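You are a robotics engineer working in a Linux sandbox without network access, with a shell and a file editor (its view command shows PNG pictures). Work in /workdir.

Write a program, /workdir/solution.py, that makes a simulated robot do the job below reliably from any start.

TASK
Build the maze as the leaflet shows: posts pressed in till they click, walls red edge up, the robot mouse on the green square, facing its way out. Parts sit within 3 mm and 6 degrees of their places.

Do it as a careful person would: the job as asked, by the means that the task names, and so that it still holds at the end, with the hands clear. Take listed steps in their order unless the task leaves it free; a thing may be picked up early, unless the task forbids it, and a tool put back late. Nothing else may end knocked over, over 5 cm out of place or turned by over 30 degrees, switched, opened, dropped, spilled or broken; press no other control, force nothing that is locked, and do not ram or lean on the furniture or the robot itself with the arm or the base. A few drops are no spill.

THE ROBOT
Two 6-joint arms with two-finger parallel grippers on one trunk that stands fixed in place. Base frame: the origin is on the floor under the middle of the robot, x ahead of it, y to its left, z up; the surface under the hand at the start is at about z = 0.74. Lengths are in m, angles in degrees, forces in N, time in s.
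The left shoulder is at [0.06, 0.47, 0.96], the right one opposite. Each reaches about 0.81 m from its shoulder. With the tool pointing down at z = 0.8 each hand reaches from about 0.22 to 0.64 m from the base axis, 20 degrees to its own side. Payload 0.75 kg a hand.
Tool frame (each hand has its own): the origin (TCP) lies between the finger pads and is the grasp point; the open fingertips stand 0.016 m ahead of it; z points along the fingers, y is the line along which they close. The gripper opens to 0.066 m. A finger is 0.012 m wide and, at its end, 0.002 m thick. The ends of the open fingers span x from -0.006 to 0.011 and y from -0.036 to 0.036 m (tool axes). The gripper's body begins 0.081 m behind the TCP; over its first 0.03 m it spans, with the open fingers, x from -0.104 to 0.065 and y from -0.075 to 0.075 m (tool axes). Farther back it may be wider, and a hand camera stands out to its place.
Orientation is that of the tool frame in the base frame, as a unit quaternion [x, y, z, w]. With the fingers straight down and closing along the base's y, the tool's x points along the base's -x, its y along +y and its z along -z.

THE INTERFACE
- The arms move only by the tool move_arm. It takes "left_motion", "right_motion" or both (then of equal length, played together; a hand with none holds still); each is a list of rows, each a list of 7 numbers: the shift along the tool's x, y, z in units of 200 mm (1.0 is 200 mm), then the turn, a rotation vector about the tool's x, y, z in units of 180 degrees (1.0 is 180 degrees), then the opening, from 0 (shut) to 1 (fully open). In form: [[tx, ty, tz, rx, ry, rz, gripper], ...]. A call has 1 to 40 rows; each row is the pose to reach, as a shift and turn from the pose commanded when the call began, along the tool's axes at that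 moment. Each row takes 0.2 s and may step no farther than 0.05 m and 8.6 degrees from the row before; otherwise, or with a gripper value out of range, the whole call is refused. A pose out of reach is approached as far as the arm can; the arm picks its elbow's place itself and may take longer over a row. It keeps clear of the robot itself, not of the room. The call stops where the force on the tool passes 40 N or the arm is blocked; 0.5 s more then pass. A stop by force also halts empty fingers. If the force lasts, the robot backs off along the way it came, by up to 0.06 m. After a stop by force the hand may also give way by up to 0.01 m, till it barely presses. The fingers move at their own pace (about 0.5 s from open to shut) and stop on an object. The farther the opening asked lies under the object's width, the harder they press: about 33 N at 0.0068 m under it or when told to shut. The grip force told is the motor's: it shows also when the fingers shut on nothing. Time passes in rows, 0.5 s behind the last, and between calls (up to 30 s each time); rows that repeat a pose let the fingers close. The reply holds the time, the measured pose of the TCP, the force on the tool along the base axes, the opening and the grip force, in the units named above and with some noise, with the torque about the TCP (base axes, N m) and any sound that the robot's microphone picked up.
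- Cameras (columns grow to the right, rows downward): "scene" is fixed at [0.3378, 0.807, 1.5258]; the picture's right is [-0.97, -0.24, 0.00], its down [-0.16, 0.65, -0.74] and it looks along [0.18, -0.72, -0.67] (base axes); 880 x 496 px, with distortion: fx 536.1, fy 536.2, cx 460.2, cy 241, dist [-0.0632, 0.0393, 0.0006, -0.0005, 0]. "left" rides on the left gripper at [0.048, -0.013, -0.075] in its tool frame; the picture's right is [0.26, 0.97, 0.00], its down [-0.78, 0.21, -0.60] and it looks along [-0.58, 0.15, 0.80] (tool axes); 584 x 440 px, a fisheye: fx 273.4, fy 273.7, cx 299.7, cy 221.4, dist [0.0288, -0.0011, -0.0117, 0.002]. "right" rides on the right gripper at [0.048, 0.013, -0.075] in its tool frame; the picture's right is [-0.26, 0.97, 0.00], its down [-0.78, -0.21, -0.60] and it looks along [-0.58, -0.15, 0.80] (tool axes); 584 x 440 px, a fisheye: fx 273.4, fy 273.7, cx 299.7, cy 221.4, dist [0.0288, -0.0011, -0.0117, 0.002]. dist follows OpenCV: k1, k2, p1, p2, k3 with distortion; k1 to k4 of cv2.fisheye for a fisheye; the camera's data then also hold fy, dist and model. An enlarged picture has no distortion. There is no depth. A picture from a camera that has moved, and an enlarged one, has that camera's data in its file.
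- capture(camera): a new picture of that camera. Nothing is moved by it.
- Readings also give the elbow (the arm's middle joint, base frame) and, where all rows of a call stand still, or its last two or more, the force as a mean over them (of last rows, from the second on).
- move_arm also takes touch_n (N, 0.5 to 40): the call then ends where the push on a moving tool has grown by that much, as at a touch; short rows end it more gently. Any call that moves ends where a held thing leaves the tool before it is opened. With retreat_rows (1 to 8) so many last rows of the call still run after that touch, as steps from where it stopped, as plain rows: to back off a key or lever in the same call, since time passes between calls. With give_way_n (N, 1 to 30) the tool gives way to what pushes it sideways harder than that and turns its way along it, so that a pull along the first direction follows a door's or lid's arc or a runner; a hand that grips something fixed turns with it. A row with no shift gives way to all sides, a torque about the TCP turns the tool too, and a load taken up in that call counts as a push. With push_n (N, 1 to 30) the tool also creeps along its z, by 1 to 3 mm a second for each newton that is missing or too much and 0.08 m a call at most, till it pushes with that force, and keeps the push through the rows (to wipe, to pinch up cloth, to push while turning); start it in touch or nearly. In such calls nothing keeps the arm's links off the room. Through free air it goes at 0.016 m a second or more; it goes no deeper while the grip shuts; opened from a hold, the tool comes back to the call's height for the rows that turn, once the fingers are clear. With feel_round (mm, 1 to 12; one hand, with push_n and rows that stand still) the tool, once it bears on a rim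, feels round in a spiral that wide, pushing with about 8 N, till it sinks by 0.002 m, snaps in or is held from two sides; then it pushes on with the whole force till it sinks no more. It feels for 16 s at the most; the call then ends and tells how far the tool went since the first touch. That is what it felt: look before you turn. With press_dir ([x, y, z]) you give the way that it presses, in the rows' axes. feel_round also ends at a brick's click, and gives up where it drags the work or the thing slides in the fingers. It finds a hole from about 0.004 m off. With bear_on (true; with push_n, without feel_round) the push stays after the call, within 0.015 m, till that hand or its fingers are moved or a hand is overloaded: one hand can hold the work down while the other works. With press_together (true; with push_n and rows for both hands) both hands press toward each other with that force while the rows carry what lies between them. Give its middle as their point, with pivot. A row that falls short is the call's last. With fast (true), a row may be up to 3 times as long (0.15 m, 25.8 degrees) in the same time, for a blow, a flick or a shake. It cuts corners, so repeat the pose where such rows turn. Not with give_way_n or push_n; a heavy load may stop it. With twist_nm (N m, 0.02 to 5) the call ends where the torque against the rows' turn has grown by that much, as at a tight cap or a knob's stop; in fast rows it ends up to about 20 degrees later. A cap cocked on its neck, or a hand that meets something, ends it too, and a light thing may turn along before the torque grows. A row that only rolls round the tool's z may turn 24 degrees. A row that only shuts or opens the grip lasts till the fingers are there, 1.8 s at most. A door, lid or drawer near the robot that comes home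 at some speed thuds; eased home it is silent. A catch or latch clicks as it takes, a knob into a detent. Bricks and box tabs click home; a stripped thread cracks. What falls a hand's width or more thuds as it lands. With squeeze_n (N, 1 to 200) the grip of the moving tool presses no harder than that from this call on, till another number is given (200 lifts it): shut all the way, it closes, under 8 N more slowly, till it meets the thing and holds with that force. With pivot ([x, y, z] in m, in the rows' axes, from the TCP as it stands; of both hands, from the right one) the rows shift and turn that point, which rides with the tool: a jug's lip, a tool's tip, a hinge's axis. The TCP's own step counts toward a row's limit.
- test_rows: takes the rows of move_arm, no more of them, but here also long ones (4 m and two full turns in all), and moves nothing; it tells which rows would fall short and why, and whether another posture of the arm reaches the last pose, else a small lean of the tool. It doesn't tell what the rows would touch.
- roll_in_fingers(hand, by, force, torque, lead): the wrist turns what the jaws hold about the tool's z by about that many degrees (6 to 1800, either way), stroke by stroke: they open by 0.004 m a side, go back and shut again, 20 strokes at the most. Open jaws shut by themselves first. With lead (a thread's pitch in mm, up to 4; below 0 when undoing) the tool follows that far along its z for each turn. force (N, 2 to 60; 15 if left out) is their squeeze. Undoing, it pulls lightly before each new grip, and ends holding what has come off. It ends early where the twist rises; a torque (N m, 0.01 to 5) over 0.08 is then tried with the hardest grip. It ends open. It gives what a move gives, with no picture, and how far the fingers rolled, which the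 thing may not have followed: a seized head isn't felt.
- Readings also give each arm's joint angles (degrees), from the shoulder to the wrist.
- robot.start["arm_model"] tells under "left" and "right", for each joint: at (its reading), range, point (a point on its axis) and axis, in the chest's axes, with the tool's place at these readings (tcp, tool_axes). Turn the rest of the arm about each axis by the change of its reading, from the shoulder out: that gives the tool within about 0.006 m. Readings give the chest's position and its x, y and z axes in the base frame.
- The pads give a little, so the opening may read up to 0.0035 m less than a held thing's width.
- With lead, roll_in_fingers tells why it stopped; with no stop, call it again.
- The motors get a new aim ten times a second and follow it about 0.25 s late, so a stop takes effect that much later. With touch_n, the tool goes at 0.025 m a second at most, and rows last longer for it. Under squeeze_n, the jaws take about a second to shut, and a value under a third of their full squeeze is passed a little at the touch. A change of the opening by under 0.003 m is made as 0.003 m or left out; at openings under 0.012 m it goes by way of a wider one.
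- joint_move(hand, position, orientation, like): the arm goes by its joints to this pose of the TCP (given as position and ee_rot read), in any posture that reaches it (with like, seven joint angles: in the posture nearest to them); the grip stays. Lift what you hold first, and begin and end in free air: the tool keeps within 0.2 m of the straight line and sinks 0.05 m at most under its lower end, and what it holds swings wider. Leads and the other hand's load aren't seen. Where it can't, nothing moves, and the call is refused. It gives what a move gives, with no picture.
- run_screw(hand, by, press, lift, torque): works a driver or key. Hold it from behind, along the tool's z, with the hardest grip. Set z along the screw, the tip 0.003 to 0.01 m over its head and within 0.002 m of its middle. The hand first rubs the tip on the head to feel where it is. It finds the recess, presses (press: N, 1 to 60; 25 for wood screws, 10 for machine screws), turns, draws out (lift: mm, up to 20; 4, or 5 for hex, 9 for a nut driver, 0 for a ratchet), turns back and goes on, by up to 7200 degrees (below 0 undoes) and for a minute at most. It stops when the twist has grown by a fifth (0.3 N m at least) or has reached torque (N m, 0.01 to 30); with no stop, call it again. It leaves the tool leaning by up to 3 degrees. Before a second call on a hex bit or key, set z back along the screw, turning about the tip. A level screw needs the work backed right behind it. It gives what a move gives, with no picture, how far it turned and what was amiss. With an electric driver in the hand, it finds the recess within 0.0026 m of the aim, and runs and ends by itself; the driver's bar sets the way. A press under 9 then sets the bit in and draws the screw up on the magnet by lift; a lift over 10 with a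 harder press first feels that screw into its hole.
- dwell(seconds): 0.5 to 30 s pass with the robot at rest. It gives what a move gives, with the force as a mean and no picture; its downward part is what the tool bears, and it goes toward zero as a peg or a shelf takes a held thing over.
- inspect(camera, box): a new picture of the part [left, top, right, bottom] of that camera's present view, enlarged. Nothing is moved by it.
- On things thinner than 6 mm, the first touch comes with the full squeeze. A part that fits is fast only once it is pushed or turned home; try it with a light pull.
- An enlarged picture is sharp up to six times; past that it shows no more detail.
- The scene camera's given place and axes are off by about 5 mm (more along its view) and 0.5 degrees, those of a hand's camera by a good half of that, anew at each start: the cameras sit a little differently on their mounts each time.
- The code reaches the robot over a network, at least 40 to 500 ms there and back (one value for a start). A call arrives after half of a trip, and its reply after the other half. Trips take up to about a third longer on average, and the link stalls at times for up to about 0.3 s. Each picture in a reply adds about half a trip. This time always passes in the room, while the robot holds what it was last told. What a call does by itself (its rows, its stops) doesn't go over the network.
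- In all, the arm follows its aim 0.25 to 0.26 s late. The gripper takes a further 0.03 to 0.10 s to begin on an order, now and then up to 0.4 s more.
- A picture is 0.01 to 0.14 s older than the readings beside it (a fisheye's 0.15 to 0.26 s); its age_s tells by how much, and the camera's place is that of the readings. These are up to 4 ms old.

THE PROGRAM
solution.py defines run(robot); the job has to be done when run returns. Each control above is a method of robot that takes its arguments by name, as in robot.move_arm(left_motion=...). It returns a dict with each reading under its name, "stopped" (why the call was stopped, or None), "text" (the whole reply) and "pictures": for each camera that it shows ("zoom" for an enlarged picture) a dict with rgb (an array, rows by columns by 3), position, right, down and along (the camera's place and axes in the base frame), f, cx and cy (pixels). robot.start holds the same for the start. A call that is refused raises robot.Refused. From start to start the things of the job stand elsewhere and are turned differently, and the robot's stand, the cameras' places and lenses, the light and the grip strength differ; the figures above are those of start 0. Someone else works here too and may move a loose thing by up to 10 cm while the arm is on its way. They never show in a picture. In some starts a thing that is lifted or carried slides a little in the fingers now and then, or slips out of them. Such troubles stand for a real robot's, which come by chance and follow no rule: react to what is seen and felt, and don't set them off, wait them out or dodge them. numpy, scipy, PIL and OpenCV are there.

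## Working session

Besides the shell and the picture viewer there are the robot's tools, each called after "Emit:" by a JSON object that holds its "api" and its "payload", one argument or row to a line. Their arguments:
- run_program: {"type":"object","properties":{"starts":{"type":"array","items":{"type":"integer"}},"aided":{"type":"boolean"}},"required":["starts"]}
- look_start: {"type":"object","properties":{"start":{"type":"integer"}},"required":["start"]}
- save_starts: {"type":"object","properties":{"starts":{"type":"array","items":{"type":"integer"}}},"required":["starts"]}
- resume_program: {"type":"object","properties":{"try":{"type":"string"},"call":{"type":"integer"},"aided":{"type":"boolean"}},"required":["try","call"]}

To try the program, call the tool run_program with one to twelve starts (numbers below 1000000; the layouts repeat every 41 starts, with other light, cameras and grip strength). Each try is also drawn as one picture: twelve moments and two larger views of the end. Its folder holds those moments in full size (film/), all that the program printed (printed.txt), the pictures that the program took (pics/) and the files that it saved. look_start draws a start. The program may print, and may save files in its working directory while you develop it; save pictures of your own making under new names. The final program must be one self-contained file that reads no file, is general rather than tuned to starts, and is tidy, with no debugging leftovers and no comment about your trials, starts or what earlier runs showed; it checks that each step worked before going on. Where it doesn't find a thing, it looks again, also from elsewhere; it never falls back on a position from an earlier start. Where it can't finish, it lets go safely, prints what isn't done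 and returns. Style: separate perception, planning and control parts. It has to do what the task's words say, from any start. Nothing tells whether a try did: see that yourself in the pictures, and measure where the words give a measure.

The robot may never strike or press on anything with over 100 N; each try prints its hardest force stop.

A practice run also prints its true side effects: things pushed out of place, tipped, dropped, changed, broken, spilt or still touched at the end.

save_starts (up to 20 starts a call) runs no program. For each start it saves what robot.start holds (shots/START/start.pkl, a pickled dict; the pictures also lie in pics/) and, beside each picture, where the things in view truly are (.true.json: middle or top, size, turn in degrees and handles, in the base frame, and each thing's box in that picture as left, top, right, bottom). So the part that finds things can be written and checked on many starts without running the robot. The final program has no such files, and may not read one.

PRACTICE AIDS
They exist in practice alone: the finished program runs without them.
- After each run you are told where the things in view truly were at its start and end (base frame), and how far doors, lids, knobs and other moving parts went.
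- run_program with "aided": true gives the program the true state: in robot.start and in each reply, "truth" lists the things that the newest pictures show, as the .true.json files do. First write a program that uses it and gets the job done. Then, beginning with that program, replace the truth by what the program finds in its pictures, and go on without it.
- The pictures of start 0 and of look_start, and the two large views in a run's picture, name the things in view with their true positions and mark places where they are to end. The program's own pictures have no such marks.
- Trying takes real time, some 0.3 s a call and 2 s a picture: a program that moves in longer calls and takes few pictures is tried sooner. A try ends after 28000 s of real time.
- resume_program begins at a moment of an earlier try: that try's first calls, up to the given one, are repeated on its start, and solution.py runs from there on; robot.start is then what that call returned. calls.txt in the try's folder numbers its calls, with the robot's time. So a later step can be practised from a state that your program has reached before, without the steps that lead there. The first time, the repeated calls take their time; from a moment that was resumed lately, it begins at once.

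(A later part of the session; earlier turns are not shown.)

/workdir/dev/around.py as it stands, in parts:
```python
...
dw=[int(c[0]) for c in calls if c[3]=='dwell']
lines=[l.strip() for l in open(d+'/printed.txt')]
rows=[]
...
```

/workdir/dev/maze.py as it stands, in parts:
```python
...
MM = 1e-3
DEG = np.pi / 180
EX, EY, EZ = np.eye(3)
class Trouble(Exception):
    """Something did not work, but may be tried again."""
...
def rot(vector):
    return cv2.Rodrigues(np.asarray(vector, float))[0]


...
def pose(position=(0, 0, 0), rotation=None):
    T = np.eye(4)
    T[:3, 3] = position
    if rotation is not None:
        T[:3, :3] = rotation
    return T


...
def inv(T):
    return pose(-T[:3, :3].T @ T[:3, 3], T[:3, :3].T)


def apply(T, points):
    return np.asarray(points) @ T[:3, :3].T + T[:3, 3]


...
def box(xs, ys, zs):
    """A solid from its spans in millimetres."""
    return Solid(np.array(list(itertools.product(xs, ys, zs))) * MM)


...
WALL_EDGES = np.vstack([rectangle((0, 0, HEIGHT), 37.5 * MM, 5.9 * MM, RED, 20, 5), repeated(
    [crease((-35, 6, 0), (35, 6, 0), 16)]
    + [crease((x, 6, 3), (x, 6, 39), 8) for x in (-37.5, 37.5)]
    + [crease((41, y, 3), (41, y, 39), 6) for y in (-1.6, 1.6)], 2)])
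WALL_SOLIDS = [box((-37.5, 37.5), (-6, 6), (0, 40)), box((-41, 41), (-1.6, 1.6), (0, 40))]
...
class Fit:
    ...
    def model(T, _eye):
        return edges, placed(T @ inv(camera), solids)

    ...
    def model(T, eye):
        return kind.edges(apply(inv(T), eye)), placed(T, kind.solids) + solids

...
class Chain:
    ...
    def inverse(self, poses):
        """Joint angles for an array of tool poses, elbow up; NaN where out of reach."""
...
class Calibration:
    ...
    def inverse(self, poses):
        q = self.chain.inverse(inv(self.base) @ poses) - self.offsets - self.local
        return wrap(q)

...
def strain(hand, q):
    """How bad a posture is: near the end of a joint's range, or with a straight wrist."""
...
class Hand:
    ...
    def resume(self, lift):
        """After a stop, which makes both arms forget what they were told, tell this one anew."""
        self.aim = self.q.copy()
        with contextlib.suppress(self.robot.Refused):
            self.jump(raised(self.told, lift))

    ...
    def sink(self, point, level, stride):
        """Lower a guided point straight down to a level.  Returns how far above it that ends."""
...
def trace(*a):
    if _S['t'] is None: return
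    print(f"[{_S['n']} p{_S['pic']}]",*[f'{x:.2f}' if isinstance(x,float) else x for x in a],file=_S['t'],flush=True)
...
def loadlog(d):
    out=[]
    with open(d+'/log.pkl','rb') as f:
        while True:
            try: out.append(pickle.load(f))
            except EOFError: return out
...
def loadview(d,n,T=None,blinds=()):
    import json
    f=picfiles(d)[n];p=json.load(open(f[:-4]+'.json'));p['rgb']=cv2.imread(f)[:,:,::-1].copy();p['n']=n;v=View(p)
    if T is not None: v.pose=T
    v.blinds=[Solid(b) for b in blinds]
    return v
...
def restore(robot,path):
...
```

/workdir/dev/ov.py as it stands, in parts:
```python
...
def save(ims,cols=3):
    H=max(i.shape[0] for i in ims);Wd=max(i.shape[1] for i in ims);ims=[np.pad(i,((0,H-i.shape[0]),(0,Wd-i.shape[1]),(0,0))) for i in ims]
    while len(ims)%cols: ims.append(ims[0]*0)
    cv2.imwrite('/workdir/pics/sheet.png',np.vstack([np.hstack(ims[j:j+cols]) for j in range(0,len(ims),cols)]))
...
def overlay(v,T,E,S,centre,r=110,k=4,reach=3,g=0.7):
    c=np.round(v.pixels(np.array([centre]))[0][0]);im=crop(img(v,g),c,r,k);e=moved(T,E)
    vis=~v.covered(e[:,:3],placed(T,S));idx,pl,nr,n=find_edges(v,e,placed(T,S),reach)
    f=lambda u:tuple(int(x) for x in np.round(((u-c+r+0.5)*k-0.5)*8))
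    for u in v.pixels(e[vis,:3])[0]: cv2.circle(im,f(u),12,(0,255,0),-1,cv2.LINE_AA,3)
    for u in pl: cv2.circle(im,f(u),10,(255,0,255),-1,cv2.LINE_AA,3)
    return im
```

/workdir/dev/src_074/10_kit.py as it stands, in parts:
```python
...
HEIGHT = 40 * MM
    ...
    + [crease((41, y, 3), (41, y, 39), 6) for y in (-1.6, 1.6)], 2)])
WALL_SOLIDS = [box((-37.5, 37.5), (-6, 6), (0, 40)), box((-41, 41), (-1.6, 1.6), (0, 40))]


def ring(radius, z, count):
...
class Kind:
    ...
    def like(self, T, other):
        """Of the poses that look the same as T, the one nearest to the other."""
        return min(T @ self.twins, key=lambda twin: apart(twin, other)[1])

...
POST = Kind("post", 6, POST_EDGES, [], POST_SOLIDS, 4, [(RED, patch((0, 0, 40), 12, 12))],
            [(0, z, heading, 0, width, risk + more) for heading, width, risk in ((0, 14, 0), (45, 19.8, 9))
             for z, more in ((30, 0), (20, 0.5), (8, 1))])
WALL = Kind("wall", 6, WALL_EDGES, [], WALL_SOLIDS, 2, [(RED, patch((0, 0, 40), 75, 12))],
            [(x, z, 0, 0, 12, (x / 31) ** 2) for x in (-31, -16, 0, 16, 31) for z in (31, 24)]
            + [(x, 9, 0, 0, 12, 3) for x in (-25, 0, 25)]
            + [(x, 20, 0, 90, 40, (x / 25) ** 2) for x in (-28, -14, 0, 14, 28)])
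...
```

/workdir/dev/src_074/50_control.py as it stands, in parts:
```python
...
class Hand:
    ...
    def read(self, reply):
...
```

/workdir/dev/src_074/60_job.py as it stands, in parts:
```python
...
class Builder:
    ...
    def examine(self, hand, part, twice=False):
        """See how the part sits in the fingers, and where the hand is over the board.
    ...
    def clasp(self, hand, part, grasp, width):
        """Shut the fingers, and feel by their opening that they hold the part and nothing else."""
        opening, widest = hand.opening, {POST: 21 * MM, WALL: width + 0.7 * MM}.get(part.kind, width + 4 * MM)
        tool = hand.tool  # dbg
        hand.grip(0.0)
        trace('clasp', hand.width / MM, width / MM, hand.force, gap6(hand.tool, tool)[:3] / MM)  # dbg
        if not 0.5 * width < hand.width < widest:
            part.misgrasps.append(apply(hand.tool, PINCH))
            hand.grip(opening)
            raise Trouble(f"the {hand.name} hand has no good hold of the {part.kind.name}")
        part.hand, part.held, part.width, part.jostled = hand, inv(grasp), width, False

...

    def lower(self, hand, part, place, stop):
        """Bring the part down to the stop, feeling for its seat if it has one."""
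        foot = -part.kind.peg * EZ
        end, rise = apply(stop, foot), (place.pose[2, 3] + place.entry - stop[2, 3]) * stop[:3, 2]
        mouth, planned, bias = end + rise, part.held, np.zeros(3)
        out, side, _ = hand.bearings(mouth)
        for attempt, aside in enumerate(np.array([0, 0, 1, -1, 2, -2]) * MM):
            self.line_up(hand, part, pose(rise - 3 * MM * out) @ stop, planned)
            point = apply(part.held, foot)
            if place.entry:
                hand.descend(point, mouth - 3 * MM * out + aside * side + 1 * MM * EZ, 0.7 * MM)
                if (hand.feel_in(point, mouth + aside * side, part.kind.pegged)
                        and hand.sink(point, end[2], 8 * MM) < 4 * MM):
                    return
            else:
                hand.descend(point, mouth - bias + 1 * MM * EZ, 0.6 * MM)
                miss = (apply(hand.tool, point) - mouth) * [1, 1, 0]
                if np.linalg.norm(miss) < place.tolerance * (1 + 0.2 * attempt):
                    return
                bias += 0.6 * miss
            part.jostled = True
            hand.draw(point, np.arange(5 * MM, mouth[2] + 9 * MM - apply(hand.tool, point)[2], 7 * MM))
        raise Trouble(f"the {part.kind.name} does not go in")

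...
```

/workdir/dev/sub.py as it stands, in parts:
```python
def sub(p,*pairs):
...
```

View /tmp/cs.png

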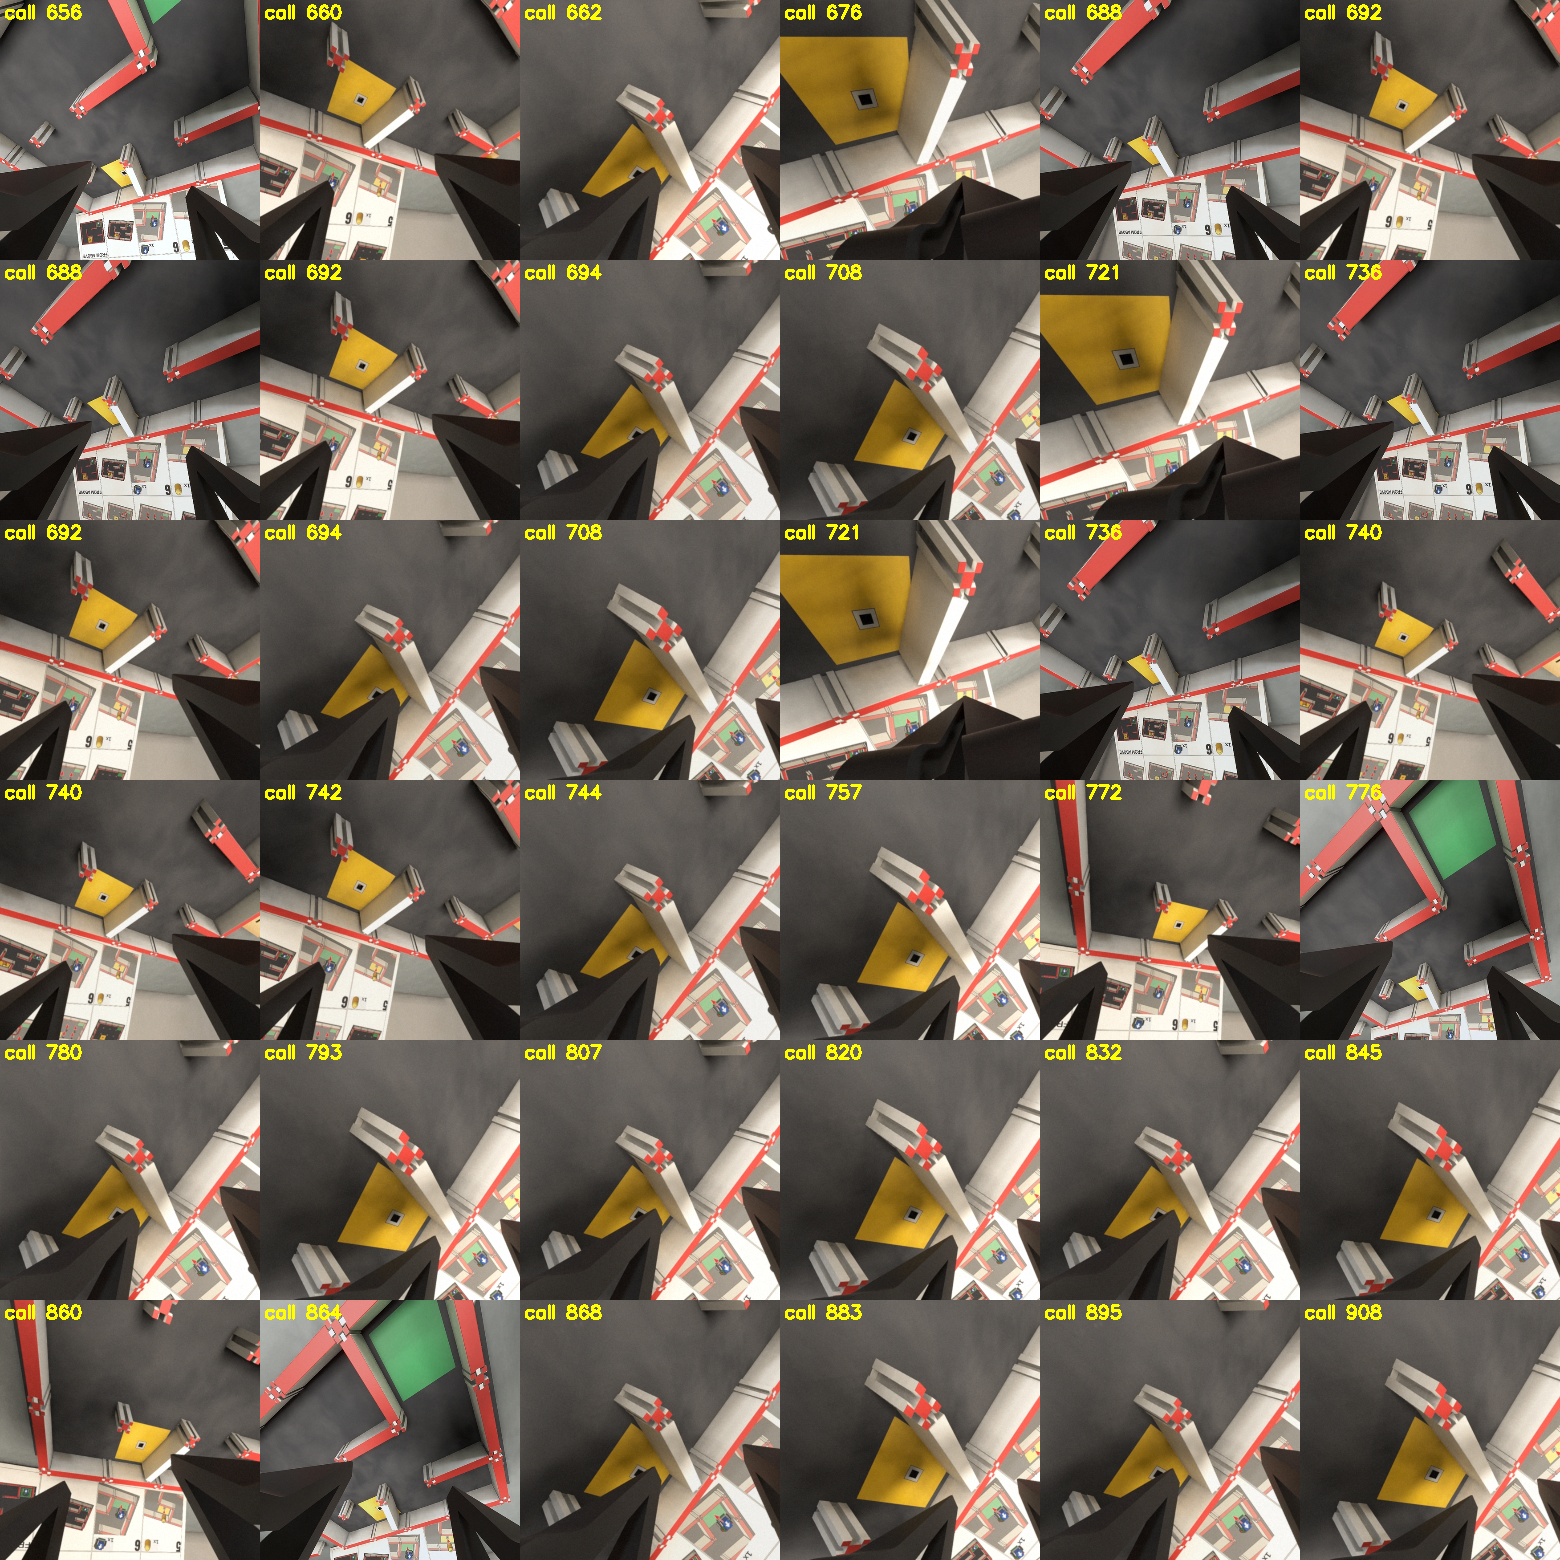

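```bash
cd /workdir && cat > solution.py <<'EOF'
def run(robot):
    s = robot.start
    print("\n".join(l for l in s["text"].split("\n") if l.startswith("right_")))
    r = robot.inspect(camera="right", box=[150, 70, 450, 370])
    for t in r.get("truth", []):
        if "wall" in str(t.get("name")): print(t)
EOF
```

```text
(no output)
```

Emit:
{"api": "resume_program", "payload": {
  "try": "074_start34",
  "call": 669,
  "aided": true
}}

```text
start 34: the program ran to its end; ended at 1297 s after 1 calls; force stops 0; side effects: maze wall0 is still touched; picture: runs/078_start34/film.png
truly, at the start (base frame, m): maze wall middle [0.402, -0.298, 0.76], turned -88.0 degrees; maze wall middle [0.48, -0.303, 0.76], turned -83.0 degrees; maze wall middle [0.549, -0.341, 0.76], turned -91.0 degrees; maze wall middle [0.579, -0.283, 0.76], turned -91.0 degrees; maze wall middle [0.621, -0.311, 0.76], turned -78.0 degrees; maze wall middle [0.702, -0.333, 0.76], turned -93.0 degrees; goal beacon middle [0.645, 0.265, 0.77], turned 90.0 degrees; robot mouse middle [0.681, 0.343, 0.756], turned -77.0 degrees; maze post middle [0.455, 0.325, 0.768], turned -90.0 degrees; maze post middle [0.505, 0.325, 0.768], turned -90.0 degrees; maze post middle [0.555, 0.325, 0.768], turned -90.0 degrees; maze post middle [0.455, 0.275, 0.768], turned -90.0 degrees; maze post middle [0.505, 0.275, 0.768], turned -90.0 degrees; maze post middle [0.555, 0.275, 0.768], turned -90.0 degrees
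truly, at the end (base frame, m): maze wall middle [0.649, -0.012, 0.772], turned 163.0 degrees; maze wall middle [0.47, 0.09, 0.772], turned 0.0 degrees; maze wall middle [0.515, 0.045, 0.772], turned -91.0 degrees; maze wall middle [0.605, 0.135, 0.772], turned -90.0 degrees; maze wall middle [0.621, -0.311, 0.76], turned -78.0 degrees; maze wall middle [0.702, -0.333, 0.76], turned -93.0 degrees; goal beacon middle [0.645, 0.265, 0.77], turned 90.0 degrees; robot mouse middle [0.681, 0.343, 0.756], turned -77.0 degrees; maze post middle [0.515, 0.09, 0.768], turned -1.0 degrees; maze post middle [0.515, 0.0, 0.768], turned -90.0 degrees; maze post middle [0.515, -0.09, 0.768], turned -89.0 degrees; maze post middle [0.605, 0.0, 0.768], turned 178.0 degrees; maze post middle [0.605, 0.09, 0.768], turned 1.0 degrees; maze post middle [0.605, -0.09, 0.768], turned 179.0 degrees; leaflet middle [0.84, -0.098, 0.873], turned -93.0 degrees
right_position: [0.6246, -0.0191, 0.8009]
right_ee_rot: [0.235, 0.899, 0.317, 0.192]
right_force: [-13.4, -10.0, 5.1]
right_mean force: [-14.76, -10.3, 5.37]
right_wrist_torque: [-0.19, -0.04, -0.04]
right_grip_width: 0.0177
right_finger_force: 29.7
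right_joint angles: [37.3, 65.6, 0.0, 40.7, 9.3, 30.8, 60.4]
right_elbow: [0.2971, -0.29, 1.03]
{'name': 'maze wall', 'centre': [0.649, -0.012, 0.772], 'size': [0.082, 0.012, 0.04], 'yaw': 163.0, 'tilt': 179, 'foot_top_z': [0.752, 0.792]}
{'name': 'maze wall', 'centre': [0.47, 0.09, 0.772], 'size': [0.082, 0.012, 0.04], 'yaw': 0.0, 'tilt': 0, 'foot_top_z': [0.752, 0.792]}
{'name': 'maze wall', 'centre': [0.515, 0.045, 0.772], 'size': [0.082, 0.012, 0.04], 'yaw': -91.0, 'tilt': 0, 'foot_top_z': [0.752, 0.792]}
{'name': 'maze wall', 'centre': [0.605, 0.135, 0.772], 'size': [0.082, 0.012, 0.04], 'yaw': -90.0, 'tilt': 0, 'foot_top_z': [0.752, 0.792]}
{'name': 'maze wall', 'centre': [0.621, -0.311, 0.76], 'size': [0.082, 0.012, 0.04], 'yaw': -78.0, 'tilt': 0, 'foot_top_z': [0.74, 0.78]}
{'name': 'maze wall', 'centre': [0.702, -0.333, 0.76], 'size': [0.082, 0.012, 0.04], 'yaw': -93.0, 'tilt': 0, 'foot_top_z': [0.74, 0.78]}
```

```bash
cd /workdir && for d in runs/0[5-7][0-9]_*; do [ -f $d/printed.txt ] && grep -H "not where it was put\|does not go in\|no good hold" $d/printed.txt | sort | uniq -c; done | sed 's/printed.txt//' | cut -c1-130; ls -d runs/0[5-7][0-9]_* | wc -l; grep -h "put\b\|'put'\| put " runs/075_start34/trace.txt | head -20; grep -n "# dbg" src/60_job.py | sed -n 1,60p | cut -c1-220
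```

```text
     13 runs/051_start9/:post at (3, 1): the post does not go in
      1 runs/058_start14/:wall from (2, 2) to (2, 3): the wall does not go in
      1 runs/058_start14/:wall from (2, 2) to (2, 3): the wall is not where it was put
      9 runs/059_start11/:wall from (2, 2) to (2, 3): the wall does not go in
      1 runs/059_start11/:wall from (2, 2) to (2, 3): the wall is not where it was put
      3 runs/059_start5/:mouse on the green square: the mouse does not go in
      1 runs/059_start5/:wall from (3, 1) to (3, 2): the wall is not where it was put
      1 runs/061_start10/:wall from (1, 1) to (2, 1): the wall does not go in
      1 runs/061_start12/:mouse on the green square: the left hand has no good hold of the mouse
      2 runs/061_start15/:mouse on the green square: the left hand has no good hold of the mouse
      1 runs/062_start18/:post at (3, 1): the post is not where it was put
      2 runs/067_start15/:mouse on the green square: the left hand has no good hold of the mouse
      1 runs/071_start83/:wall from (1, 1) to (2, 1): the wall is not where it was put
     16 runs/074_start34/:wall from (2, 2) to (2, 3): the right hand has no good hold of the wall
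      1 runs/074_start34/:wall from (2, 2) to (2, 3): the wall is not where it was put
98
73:            trace('first', fit and (fit.agree, fit.seen))  # dbg
92:            trace('cal', fit.agree, fit.seen, gap6(fit.pose, hand.model.camera(hand.q))[:3] / MM)  # dbg
96:                m = hand.model; trace('calib', m.offsets / DEG, m.values[6:9] / MM, m.values[9:12] / DEG, log6(inv(m.base))[:3] / MM, log6(inv(m.base))[3:] / DEG)  # dbg
164:            trace('survey', np.array(spot) / MM, view is not None)  # dbg
191:            keep('pin', ([vdump(v) for v in views], kind.name, T, [s.corners for s in solids]))  # dbg
192:            trace('scrutinise', kind.name, len(views), fit.agree, fit.seen, 'sure', sureness, T[:3, 3] / MM, credible(kind, fit, views, solids, 0.66), true_gap(self.robot, kind, T))  # dbg
204:        self.note = ('board', fit.agree, fit.seen, gap6(fit.pose, view.pose)[:3] / MM)  # dbg
216:        keep('locate', (vdump(view), kind.name, part.pose, fit.pose))  # dbg
217:        trace('locate', kind.name, fit.agree, fit.seen, fit.pose[:3, 3] / MM, 'moved', gap6(fit.pose, part.pose) / [MM, MM, MM, DEG, DEG, DEG], true_gap(self.robot, kind, fit.pose))  # dbg
236:        keep('held', (vdump(view), part.kind.name, hand.tool @ part.held, hand.tool @ fit.pose))  # dbg
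237:        slip = gap6(fit.pose, part.held) / [MM, MM, MM, DEG, DEG, DEG]  # dbg
242:        trace('examine', fit.agree, fit.seen, 'slip', slip, *self.note, 'at', part.pose[:3, 3] / MM, true_gap(self.robot, part.kind, part.pose))  # dbg
248:            keep('both', (vdump(view), vdump(side), part.kind.name, part.pose, hand.tool @ guesses[0], both.pose, [s.corners for s in self.scene.solids(part)]))  # dbg
249:            trace('both', both.agree, both.seen, 'moved', gap6(both.pose, part.pose) / [MM, MM, MM, DEG, DEG, DEG], *self.note, 'from', unit(side.eye - middle), true_gap(self.robot, part.kind, both.pose))  # dbg
265:        keep('check', (vdump(view), kind.name, part.pose, fit.pose))  # dbg
266:        trace('check', kind.name, fit.agree, fit.seen, fit.pose[:3, 3] / MM, 'moved', gap6(fit.pose, part.pose) / [MM, MM, MM, DEG, DEG, DEG], true_gap(self.robot, kind, fit.pose))  # dbg
306:        tool = hand.tool  # dbg
308:        trace('clasp', hand.width / MM, width / MM, hand.force, gap6(hand.tool, tool)[:3] / MM)  # dbg
340:            trace(' twist', gap6(T, part.pose)[3:] / DEG)  # dbg
377:        trace('release')  # dbg
394:        trace(' touch', (apply(hand.tool, FINGERTIP) - top) / MM, hand.force)  # dbg
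399:            trace(' push', force, (apply(hand.tool, FINGERTIP) - top) / MM, hand.force, hand.sounds)  # dbg
409:        trace('== DRAG', part.kind.name, top / MM, shift / MM, describe(hand, tool))  # dbg
416:        trace(' touch', (apply(hand.tool, FINGERTIP) - top) / MM, hand.force)  # dbg
418:        trace(' dragged', (apply(hand.tool, FINGERTIP) - top) / MM, hand.force)  # dbg
527:        trace('== TAKE', kind.name, part.pose[:3, 3] / MM, describe(hand, options.tools[k]), apply(kind.grasps[k], PINCH) / MM, 'skew', np.linalg.norm(gap6(options.tools[k], part.pose @ kind.grasps[k])[3:]) / DEG, 'c
529:        checkpoint(self, 'taken')  # dbg
540:                    trace('== HANDOVER', other_cost, describe(hand, T @ grasp), describe(hand.other, T @ new))  # dbg
544:            trace('== PUT', part.kind.name, 'goal' if place is step.place else 'relay', stop[:3, 3] / MM, describe(hand, stop @ grasp), 'cost', cost)  # dbg
580:            trace('TROUBLE', trouble)  # dbg
583:            checkpoint(self, 'recovered')  # dbg
606:                checkpoint(self, 'built')  # dbg
623:                trace('review', other.name, fit.agree, fit.seen, gap6(fit.pose, other.kind.like(other.place.pose, fit.pose)) / [MM, MM, MM, DEG, DEG, DEG])  # dbg
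643:        checkpoint(builder, 'prepared')  # dbg
```

```bash
cd /workdir && sed -n 559,628p runs/075_start34/trace.txt | cut -c1-210; grep -n "def read" -A16 src/50_control.py; grep -n "^HEIGHT\|^PITCH\|^TABLE" src/*.py; cat dev/e18a.py | head -40
```

```text
[516 p101] CHECKPOINT built 516
[516 p101] == TAKE wall [-156.87 -297.85  -12.  ] r lean 55 hd 92 roll 0 J2 35 J4 71 J5 61 [-31.   0.  31.] skew 0.00 cost 2.37
[516 p101]   way left 0.00 0 4.00 9
[518 p101]   way right 0.00 0 2.00 13
[520 p102] locate wall 76 86 [-158.16 -297.59  -12.94] moved [-1.29  0.26 -0.94  0.02 -0.01 -0.01] TRUE d [ 0.2 -0.4  0.9] dyaw 0.1 tilt 0/0.0
[520 p102]    from [-7.15  1.99 31.4 ]
[521 p102]    down 14.20 [-2.43 -0.06 14.95]
[522 p102]    down 5.60 [0.36 0.39 5.27]
[523 p102]    down 1.30 [-0.15 -0.38  0.99]
[524 p102]    down 0.00 [-0.   -0.86 -0.08]
[525 p102] clasp 11.00 12.00 [-6.15  1.68  4.24] [ 0.49 -0.11 -0.12]
[526 p102]    draw [-1.15 -0.38  7.16] [ 4.9  1.  -6.9]
[528 p103] examine 77 93 slip [ 1.81 -2.95 -4.27  4.03  2.13  1.18] board 60 89 [0.1  0.19 1.11] at [-158.64 -302.22   31.56] TRUE d [-2.1  3.7 -1.6] dyaw 3.6 tilt 0/1.7
[528 p103] CHECKPOINT taken 528
[528 p103] == PUT wall goal [90.    0.73 31.04] r lean 58 hd 9 roll 8 J2 65 J4 -60 J5 36 cost 6.08
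[528 p103]   way right 160.00 0 2.00 22
[530 p104] examine 82 97 slip [-0.42 -0.64  5.02  0.13 -0.59  0.13] board 211 239 [ 0.12 -0.49  0.75] at [89.12 -5.5  54.22] TRUE d [-0.8  2.   0.9] dyaw 3.4 tilt 8/7.3
[530 p104]   way left 0.00 0 4.00 10
[532 p105] both 149 182 moved [-0.05  0.03  0.12  0.08  0.02  0.09] board 212 312 [-0.48  0.22  0.04] from [-0.23  0.85  0.47] TRUE d [0.2 3.  0.8] dyaw 3.4 tilt 8/7.4
[532 p105]   way left 0.00 0 4.00 10
[534 p105] TROUBLE the wall has slid in the fingers
[535 p105] CHECKPOINT recovered 535
[535 p105] == PUT wall goal [90.    0.42 31.01] r lean 57 hd 7 roll 5 J2 65 J4 -57 J5 40 cost 6.44
[535 p105]   way right 0.00 0 2.00 1
[537 p106] examine 84 98 slip [-1.1  -0.36  2.    0.22  0.19 -0.18] board 216 238 [-0.09 -0.37  0.81] at [89.   -7.14 56.45] TRUE d [-3.   2.5  1.6] dyaw 3.4 tilt 5/3.9
[537 p106]   way left 0.00 0 4.00 10
[539 p107] both 134 156 moved [-2.24  3.08  1.03  1.49 -1.43  3.84] board 221 321 [-0.11  0.18  0.07] from [-0.22  0.85  0.48] TRUE d [-0.4  1.   0.6] dyaw -0.4 tilt 5/5.6
[539 p107]   way left 0.00 0 4.00 10
[541 p107]  twist [-1.41  1.4  -3.44]
[541 p107]   way right 0.00 0 2.00 1
[543 p108] examine 62 74 slip [-0.36 -0.29  0.74  0.22  0.1  -0.31] board 216 245 [-0.11 -0.16  1.05] at [86.75 -8.16 56.16] TRUE d [-1.7  0.4 -0.1] dyaw 0.5 tilt 3/3.5
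[543 p108]   way left 0.00 0 0.11 10
[545 p109] both 135 158 moved [-1.32 -0.07 -0.04 -0.76 -0.    0.05] board 215 317 [-0.11 -0.02  0.11] from [-0.22  0.85  0.48] TRUE d [-0.4  0.2 -0.1] dyaw 0.4 tilt 3/2.8
[545 p109]   way left 0.00 0 0.66 10
[547 p109]  twist [1.21 0.05 0.4 ]
[547 p109]    from [-5.57 -3.43 15.14]
[548 p109]    down 6.07 [-3.34  1.82  6.42]
[549 p109]    down 1.54 [-0.81 -0.69  1.95]
[550 p109]    down 0.00 [ 0.93 -1.06  0.02]
[551 p109]    fix [ 0.9  -2.17 -0.2 ]
[552 p109]    fix [ 1.01  0.94 -0.08]
[553 p109]    fix [ 1.51 -1.03 -0.38]
[554 p109]    feel [-2.  0.] [-1.87 -0.78 -0.42] [-9.39 -3.77  3.  ] 2.50
[555 p109]    feel [-1.  0.] [-0.49  0.41 -1.67] [-19.81  -2.89   3.7 ] 2.50
[556 p109]    feel [-0.49  0.41] [ 0.14  0.85 -1.38] [-8.49 -1.04  2.2 ] 2.50
[557 p109]    feel [0.64 0.  ] [ 0.47  0.81 -4.11] [-19.97  -4.05   4.2 ] 2.50
[558 p109]    sink [90.01  1.68  5.92] [-17.2 -20.7   5.4]
[559 p109]    sink [92.07  4.96 13.93] [-16.  -18.2   8.1]
[560 p109]    sink [93.14  5.33 17.85] [-16.3 -19.8   8. ]
[561 p109]   way right 0.00 0 2.00 2
[563 p110] examine 63 74 slip [-0.99 -0.16  1.62 -0.26  0.23  0.48] board 212 240 [-0.   -0.08  1.24] at [85.74 -2.5  57.14] TRUE d [-1.7  0.1 -0.1] dyaw -0.1 tilt 5/4.7
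[563 p110]   way left 0.00 0 0.92 10
[565 p111] both 134 158 moved [-1.59  0.02  0.03 -0.1  -0.01 -0.2 ] board 220 322 [-0.08  0.24  0.11] from [-0.23  0.85  0.48] TRUE d [-0.1  0.1 -0.1] dyaw 0.1 tilt 5/4.6
[565 p111]   way left 0.00 0 0.59 10
[567 p111]  twist [-0.59  0.06  0.06]
[567 p111]    from [-2.99  1.86 16.19]
[568 p111]    down 6.60 [-2.6   0.51  6.95]
[569 p111]    down 1.80 [-1.25 -0.44  3.12]
[570 p111]    down 0.00 [-0.32  1.37 -0.65]
[571 p111]    fix [ 0.12  0.38 -0.64]
[572 p111]    feel [-2.  0.] [-2.17 -0.1  -0.4 ] [-15.81  -2.36   5.7 ] 2.50
[573 p111]    feel [-1.  0.] [-1.01 -0.06 -0.87] [-18.42  -3.87   4.2 ] 2.50
[574 p111]    feel [0. 0.] [-0.29 -0.7  -3.5 ] [-19.51  -3.64   3.9 ] 2.50
[575 p111]    sink [90.26 -0.3   2.11] [-11.7 -13.2   4.1]
[576 p111]    sink [90.27  0.08  0.8 ] [-15.1 -14.6   3.8]
[577 p111]    sink [90.29  0.06  0.7 ] [-13.3 -14.9   3.5]
[578 p111] release
[579 p111]    draw [ 0.52 -1.55 13.83] [ -9.1 -12.2   1.2]
[581 p112] check wall 53 58 [90.41 -0.28 -0.71] moved [ 0.41 -0.28 -0.71  0.1   0.13  0.03] TRUE d [-0.5  0.3  0.7] dyaw -0.0 tilt 0/0.2
[581 p112] CHECKPOINT built 581
72:    def read(self, reply):
73-        def value(key):
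74-            return reply[f"{self.name}_{key}"]
75-
76-        self.readings = list(value("joint angles"))
77-        self.told = pose(value("position"), Rotation.from_quat(value("ee_rot")).as_matrix())
78-        self.q = self.chain.angles(self.told, np.radians(self.readings)[JOINTS], 0.06 * DEG)
79-        self.width = value("grip_width")
80-        self.force = np.array(reply.get(f"{self.name}_mean force", value("force")))
81-
82-    @property
83-    def tool(self):
84-        return self.model.tool(self.q)
85-
86-    def stance(self, position, heading, lean):
87-        """A pose of the left hand, in metres and degrees, or its mirror image for the right."""
88-        return tool_pose(np.array(position) * [1, self.side, 1], self.side * heading * DEG, lean * DEG)
src/10_kit.py:7:PITCH = 90 * MM
src/10_kit.py:8:HEIGHT = 40 * MM
src/10_kit.py:9:TABLE = -12 * MM
src/60_job.py:9:TABLE_HEIGHT = 0.74
def PICK(r): return [0,3,7,10,12,13]
_fetch=Builder.fetch
_seen=set()
def _f(s,step):
    _fetch(s,step);n=s.steps.index(step)
    if n in DROPS and n not in _seen and step.part.hand:
        _seen.add(n);_S['slip']=_rng.uniform(0.15,1.0)
Builder.fetch=_f
_run0=run
def run(robot):
    global _rng,DROPS
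    _rng=np.random.default_rng(int(abs(robot.start['left_position'][0])*1e4))
    DROPS=PICK(_rng);trace('DROPS',DROPS);_run0(robot)
```

```bash
cd /workdir && sed -n 1,71p src/50_control.py && cat > /tmp/q.py <<'EOF'
exec(open('/workdir/dev/ov.py').read())
b=restore(None,'/workdir/runs/075_start34/state_535.pkl');h=b.hands[1]
print(h.low/DEG,h.high/DEG)
n=0
for x in loadlog('/workdir/runs/075_start34'):
    if x[0] not in('keep','start'): n+=1
    if x[0]=='keep' and x[1]=='move' and (547<=n<=561 or 570<=n<=578):
        name,before,q,batch,band,force,free,off,row,w=x[2]
        print(n,'aim',batch[-1]/DEG,'q',q/DEG,'sag',band[0][:3]/DEG,'drag',band[1][:3]/DEG)
EOF
python3 /tmp/q.py
```

```text
# ----------------------------------------------------------------------------
# Control
# ----------------------------------------------------------------------------

FULL_OPENING = 66 * MM
ONWARD = np.array([0, 1, -1.5, 0, 0.5, 0]) * DEG
SLANT = 0.15
CUBE = np.array(list(itertools.product(np.linspace(-1, 1, 17), repeat=3)))


class Friction:
    """A joint moves only once its aim leads it by its sag plus or minus its drag.

    Both grow with the weight's lever.  Each turn of the tool leaves the motors'
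    aims a little off; that offset is learnt anew from the moves that follow.
    """

    SAG = np.array([0, 2.4, 1.85, 2.5, 1.2, 0]) * DEG
    DRAG = np.array([0.3, 0, 0.42, 0.2, 0.18, 0.2]) * DEG
    LOAD_DRAG = np.array([0, 1.35, 0, 0, 0, 0]) * DEG
    LEEWAY = np.array([0.7, 2.5, 2.5, 2.5, 2.5, 2.5]) * DEG
    STIFFNESS = np.array([1.4, 4.4, 4.0, 0.4, 1.5, 0.3]) / DEG

    def __init__(self, chain):
        self.chain, self.offset = chain, np.zeros(6)

    def band(self, q, fine=True):
        """Sag and drag in a posture."""
        levers = self.chain.forward(q)[1][2]
        return self.SAG * levers + fine * self.offset, self.DRAG + self.LOAD_DRAG * np.abs(levers)

    def follow(self, q, aims, fine=True):
        sag, drag = self.band(q, fine)
        return np.clip(q, aims - sag - drag, aims - sag + drag)

    def learn(self, before, aims, after, turned):
        q = before
        for aim in aims:
            q = self.follow(q, aim, not turned)
        if turned:
            self.offset = np.r_[0.5 * self.offset[0], (q - after)[1:]]
            return
        sag, drag = self.band(after)
        lead, step = aims[-1] - after - sag, after - before
        edge = np.where(np.abs(step) > 0.4 * drag, np.sign(step) * drag, np.clip(lead, -drag, drag))
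        self.offset = np.clip(self.offset + 0.6 * (lead - edge), -self.LEEWAY, self.LEEWAY)


class Hand:
    """One arm with its gripper and camera, steered joint by joint."""

    def __init__(self, robot, name):
        start = robot.start
        self.robot, self.name = robot, name
        self.side = 1 if name == "left" else -1
        chest = pose(start["chest position"], orthonormal(start["chest axes"]))
        self.chain = Chain(start["arm_model"][name], chest)
        self.low = self.chain.low + np.array([5, 5, 20, 8, 113, 8]) * DEG
        self.high = self.chain.high - np.array([5, 1, 10, 8, 6, 8]) * DEG
        self.read(start)
        picture = start["pictures"][name]
        self.lens, self.picture_size = Lens(picture), np.array(picture["rgb"].shape[1::-1])
        self.model = Calibration(self.chain, inv(self.told) @ View(picture).told)
        self.friction, self.shape = Friction(self.chain), Shape(self.side)
        self.home = np.array([10, -5, 105, 0, 70, 0]) * DEG
        self.other, self.sounds = None, ""
        self.opening = FULL_OPENING
        self.aim = self.q.copy()

[-170.  -99.   22. -167.    8. -167.] [170.  69. 168. 167. 120. 167.]
548 aim [ 49.7   64.75  37.49 -53.01  46.95  84.73] q [ 49.54  65.73  37.93 -52.5   47.43  84.47] sag [-0.   -1.9  -0.19] drag [0.3  0.94 0.42]
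549 aim [ 48.9   65.78  36.23 -52.56  46.46  83.83] q [ 49.22  66.87  36.49 -52.11  47.24  83.62] sag [-0.09 -1.92 -0.09] drag [0.3  0.95 0.42]
550 aim [ 48.88  66.29  35.54 -52.41  46.56  83.61] q [ 49.12  67.59  35.42 -51.8   47.23  83.1 ] sag [-0.05 -1.99  0.06] drag [0.3  0.95 0.42]
551 aim [ 49.54  66.57  34.98 -52.45  47.24  83.86] q [ 49.13  68.05  34.55 -51.68  47.84  83.02] sag [-0.05 -2.14  0.35] drag [0.3  0.95 0.42]
552 aim [ 49.66  66.71  34.73 -52.4   47.41  83.83] q [ 49.38  68.11  34.41 -51.64  47.91  83.01] sag [ 0.04 -2.31  0.65] drag [0.3  0.95 0.42]
553 aim [ 48.95  66.75  34.59 -52.07  46.92  83.14] q [ 49.14  68.06  34.53 -51.52  47.6   82.78] sag [ 0.01 -2.31  0.65] drag [0.3  0.95 0.42]
554 aim [ 49.61  67.02  34.57 -52.49  47.28  83.94] q [ 49.24  68.34  34.17 -51.59  47.93  82.75] sag [ 0.07 -2.28  0.55] drag [0.3  0.95 0.42]
555 aim [ 49.01  67.3   34.17 -52.19  46.88  83.33] q [ 49.25  68.84  33.41 -51.31  47.85  82.5 ] sag [ 0.07 -2.29  0.55] drag [0.3  0.95 0.42]
556 aim [ 49.01  67.7   33.54 -52.02  47.03  83.08] q [ 49.23  68.85  33.35 -51.24  47.69  82.41] sag [ 0.07 -2.29  0.54] drag [0.3  0.95 0.42]
557 aim [ 48.93  67.93  33.08 -51.83  47.1   82.77] q [ 49.24  69.44  32.63 -51.12  47.84  82.21] sag [ 0.07 -2.29  0.54] drag [0.3  0.95 0.42]
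558 aim [ 49.02  68.67  32.42 -51.92  47.12  82.93] q [ 49.26  69.66  31.97 -50.75  48.09  82.06] sag [ 0.07 -2.29  0.54] drag [0.3  0.96 0.42]
559 aim [ 49.03  69.29  31.65 -51.81  47.22  82.77] q [ 49.3   69.59  31.05 -50.79  48.08  82.04] sag [ 0.07 -2.3   0.54] drag [0.3  0.96 0.42]
560 aim [ 49.07  69.9   30.05 -51.13  47.86  81.78] q [ 49.3   69.56  30.53 -50.76  48.32  81.68] sag [ 0.07 -2.3   0.54] drag [0.3  0.96 0.42]
561 aim [ 49.05  69.04  28.39 -49.42  49.46  79.18] q [ 49.31  69.17  28.11 -48.79  50.38  78.77] sag [ 0.07 -2.3   0.53] drag [0.3  0.96 0.42]
570 aim [ 48.8   65.02  38.44 -53.75  44.92  86.4 ] q [ 49.18  66.    38.93 -53.4   45.28  86.18] sag [ 0.02 -1.83 -0.14] drag [0.3  0.95 0.42]
571 aim [ 48.72  65.09  38.37 -53.72  44.86  86.32] q [ 49.07  66.03  38.89 -53.39  45.16  86.19] sag [-0.04 -1.89 -0.1 ] drag [0.3  0.95 0.42]
572 aim [ 48.68  65.59  37.9  -53.73  44.8   86.33] q [ 48.99  66.17  38.82 -53.5   44.93  86.2 ] sag [-0.05 -1.89 -0.1 ] drag [0.3  0.95 0.42]
573 aim [ 48.87  65.81  37.62 -53.75  45.    86.41] q [ 48.99  66.57  38.19 -53.51  44.99  86.22] sag [-0.05 -1.89 -0.1 ] drag [0.3  0.95 0.42]
574 aim [ 48.59  66.13  37.01 -53.42  44.94  85.86] q [ 48.87  67.16  37.34 -52.94  45.08  85.52] sag [-0.05 -1.89 -0.1 ] drag [0.3  0.95 0.42]
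575 aim [ 48.67  66.86  36.43 -53.57  44.91  86.1 ] q [ 48.9   67.79  36.69 -52.84  45.15  85.53] sag [-0.05 -1.9  -0.1 ] drag [0.3  0.95 0.42]
576 aim [ 48.67  67.09  36.02 -53.42  45.03  85.89] q [ 48.93  68.1   36.3  -52.76  45.24  85.44] sag [-0.05 -1.9  -0.1 ] drag [0.3  0.95 0.42]
577 aim [ 48.67  67.23  35.75 -53.32  45.1   85.74] q [ 48.94  68.16  36.2  -52.75  45.3   85.42] sag [-0.05 -1.9  -0.1 ] drag [0.3  0.95 0.42]
578 aim [ 48.67  67.23  35.75 -53.32  45.1   85.74] q [ 48.94  68.36  35.69 -52.47  45.53  84.88] sag [-0.05 -1.9  -0.1 ] drag [0.3  0.95 0.42]
```

```bash
cd /workdir && cat > /tmp/ed.py <<'EOF'
exec(open('dev/sub.py').read())
sub('src/10_kit.py',
("WALL_SOLIDS = [box((-37.5, 37.5), (-6, 6), (0, 40)), box((-41, 41), (-1.6, 1.6), (0, 40))]\n",
 "WALL_SOLIDS = [box((-37.5, 37.5), (-6, 6), (0, 40)), box((-41, 41), (-1.6, 1.6), (0, 40))]\nWALL_FEET = np.array([(-41, 0, 0), (41, 0, 0)]) * MM\n"))
sub('src/60_job.py',
('''        """Shut the fingers, and feel by their opening that they hold the part and nothing else."""
        opening, widest = hand.opening, {POST: 21 * MM, WALL: width + 0.7 * MM}.get(part.kind, width + 4 * MM)
''','''        """Shut the fingers, and feel by their opening that they hold the part and nothing else.

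        A wall that is wedged cannot turn into the grip, so in the end it is taken askew.
        """
        slack = 9 * MM if len(part.misgrasps) > 1 else 0.7 * MM
        opening, widest = hand.opening, {POST: 21 * MM, WALL: width + slack}.get(part.kind, width + 4 * MM)
'''),
('''    def lower(self, hand, part, place, stop):
''','''    def caught(self, hand, part, place):
        """Whether a held wall has missed a slot: it then swings in the fingers, and the hand sinks all the same."""
        if part.kind is not WALL or not self.examine(hand, part, twice=True):
            return False
        feet = apply(inv(place.pose) @ part.pose, WALL_FEET)
        trace(' FEET', (feet / MM).ravel())  # dbg
        return feet[:, 2].max() > HEIGHT - 2.5 * MM or np.abs(feet[:, 1]).max() > 4 * MM

    def lower(self, hand, part, place, stop):
'''),
('''            point = apply(part.held, foot)
            if place.entry:
''','''            if not np.isfinite(strain(hand, hand.model.inverse((stop @ inv(part.held))[None]))[0]):
                raise Trouble(f"the {part.kind.name} does not reach its place as it now hangs")
            point = apply(part.held, foot)
            if place.entry:
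'''),
('''                        and hand.sink(point, end[2], 8 * MM) < 4 * MM):
''','''                        and hand.sink(point, end[2], 8 * MM) < 4 * MM and not self.caught(hand, part, place)):
'''))
EOF
python3 /tmp/ed.py && cat > dev/e20.py <<'EOF'
def run(robot):
    b=restore(robot,'/workdir/runs/075_start34/state_535.pkl')
    for h in b.hands: h.read(robot.start)
    l,r=b.hands;l.resume(0.0)
    step=next(s for s in b.steps if not s.done);part=step.part
    part.held=inv(r.tool)@step.place.pose@pose(31*MM*EZ,rot(-7*DEG*EX))
    part.held=part.kind.like(part.held,restore(robot,'/workdir/runs/075_start34/state_535.pkl').steps[b.steps.index(step)].part.held)
    print('caught',b.caught(r,part,step.place))
EOF
grep -n "def like" -A6 src/10_kit.py; python3 dev/build.py dev/e20.py
```

```text
204:    def like(self, T, other):
205-        """Of the poses that look the same as T, the one nearest to the other."""
206-        return min(T @ self.twins, key=lambda twin: apart(twin, other)[1])
207-
208-    def between(self, A, B):
209-        """The distance between the middles of two such parts."""
210-        return np.linalg.norm(apply(A, self.middle) - apply(B, self.middle))
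```

Emit:
{"api": "resume_program", "payload": {
  "try": "074_start34",
  "call": 555,
  "aided": true
}}

```text
start 34: the program ran to its end; ended at 981 s after 6 calls; force stops 0; side effects: maze wall0 is still touched; picture: runs/079_start34/film.png
truly, at the start (base frame, m): maze wall middle [0.402, -0.298, 0.76], turned -88.0 degrees; maze wall middle [0.48, -0.303, 0.76], turned -83.0 degrees; maze wall middle [0.549, -0.341, 0.76], turned -91.0 degrees; maze wall middle [0.579, -0.283, 0.76], turned -91.0 degrees; maze wall middle [0.621, -0.311, 0.76], turned -78.0 degrees; maze wall middle [0.702, -0.333, 0.76], turned -93.0 degrees; goal beacon middle [0.645, 0.265, 0.77], turned 90.0 degrees; robot mouse middle [0.681, 0.343, 0.756], turned -77.0 degrees; maze post middle [0.455, 0.325, 0.768], turned -90.0 degrees; maze post middle [0.505, 0.325, 0.768], turned -90.0 degrees; maze post middle [0.555, 0.325, 0.768], turned -90.0 degrees; maze post middle [0.455, 0.275, 0.768], turned -90.0 degrees; maze post middle [0.505, 0.275, 0.768], turned -90.0 degrees; maze post middle [0.555, 0.275, 0.768], turned -90.0 degrees
truly, at the end (base frame, m): maze wall middle [0.653, 0.004, 0.809], turned -179.0 degrees; maze wall middle [0.47, 0.09, 0.772], turned 0.0 degrees; maze wall middle [0.515, 0.045, 0.772], turned -91.0 degrees; maze wall middle [0.605, 0.135, 0.772], turned -90.0 degrees; maze wall middle [0.621, -0.311, 0.76], turned -78.0 degrees; maze wall middle [0.702, -0.333, 0.76], turned -93.0 degrees; goal beacon middle [0.645, 0.265, 0.77], turned 90.0 degrees; robot mouse middle [0.681, 0.343, 0.756], turned -77.0 degrees; maze post middle [0.515, 0.09, 0.768], turned -1.0 degrees; maze post middle [0.515, 0.0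, 0.768], turned -90.0 degrees; maze post middle [0.515, -0.09, 0.768], turned -89.0 degrees; maze post middle [0.605, 0.0, 0.768], turned 178.0 degrees; maze post middle [0.605, 0.09, 0.768], turned 1.0 degrees; maze post middle [0.605, -0.09, 0.768], turned 179.0 degrees; leaflet middle [0.84, -0.098, 0.873], turned -93.0 degrees
caught False
```

```bash
cd /workdir && cut -c1-220 runs/079_start34/trace.txt; cat > /tmp/q.py <<'EOF'
exec(open('/workdir/dev/ov.py').read())
d='/workdir/runs/079_start34'
ims=[]
for x in loadlog(d):
    if x[0]=='keep' and x[1]=='both':
        a,s,k,p0,p1,p2,sol=x[2]
        for v in (a,s):
            v=loadview(d,v['pic'],v['pose'],v['blinds'])
            ims.append(overlay(v,p2,WALL_EDGES,WALL_SOLIDS,apply(p2,WALL.middle),r=110,k=3))
save(ims,2)
EOF
python3 /tmp/q.py
```

```text
[2 p1] examine 31 53 slip [ 1.05  1.06  1.88 -0.07  2.03 -1.  ] board 192 227 [-0.61  0.05  1.71] at [90.38 -0.2  31.77] TRUE d [1.6 1.7 5.4] dyaw 0.0 tilt 10/7.1
[2 p1]   way left 0.00 0 3.31 10
[4 p2] both 44 132 moved [ 1.73  0.74 -1.82 -1.45  2.09  0.19] board 190 315 [-0.62 -0.08  0.21] from [-0.23  0.85  0.47] TRUE d [0.2 0.5 7.3] dyaw 0.9 tilt 10/8.7
[4 p2]   way left 0.00 0 3.14 10
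```

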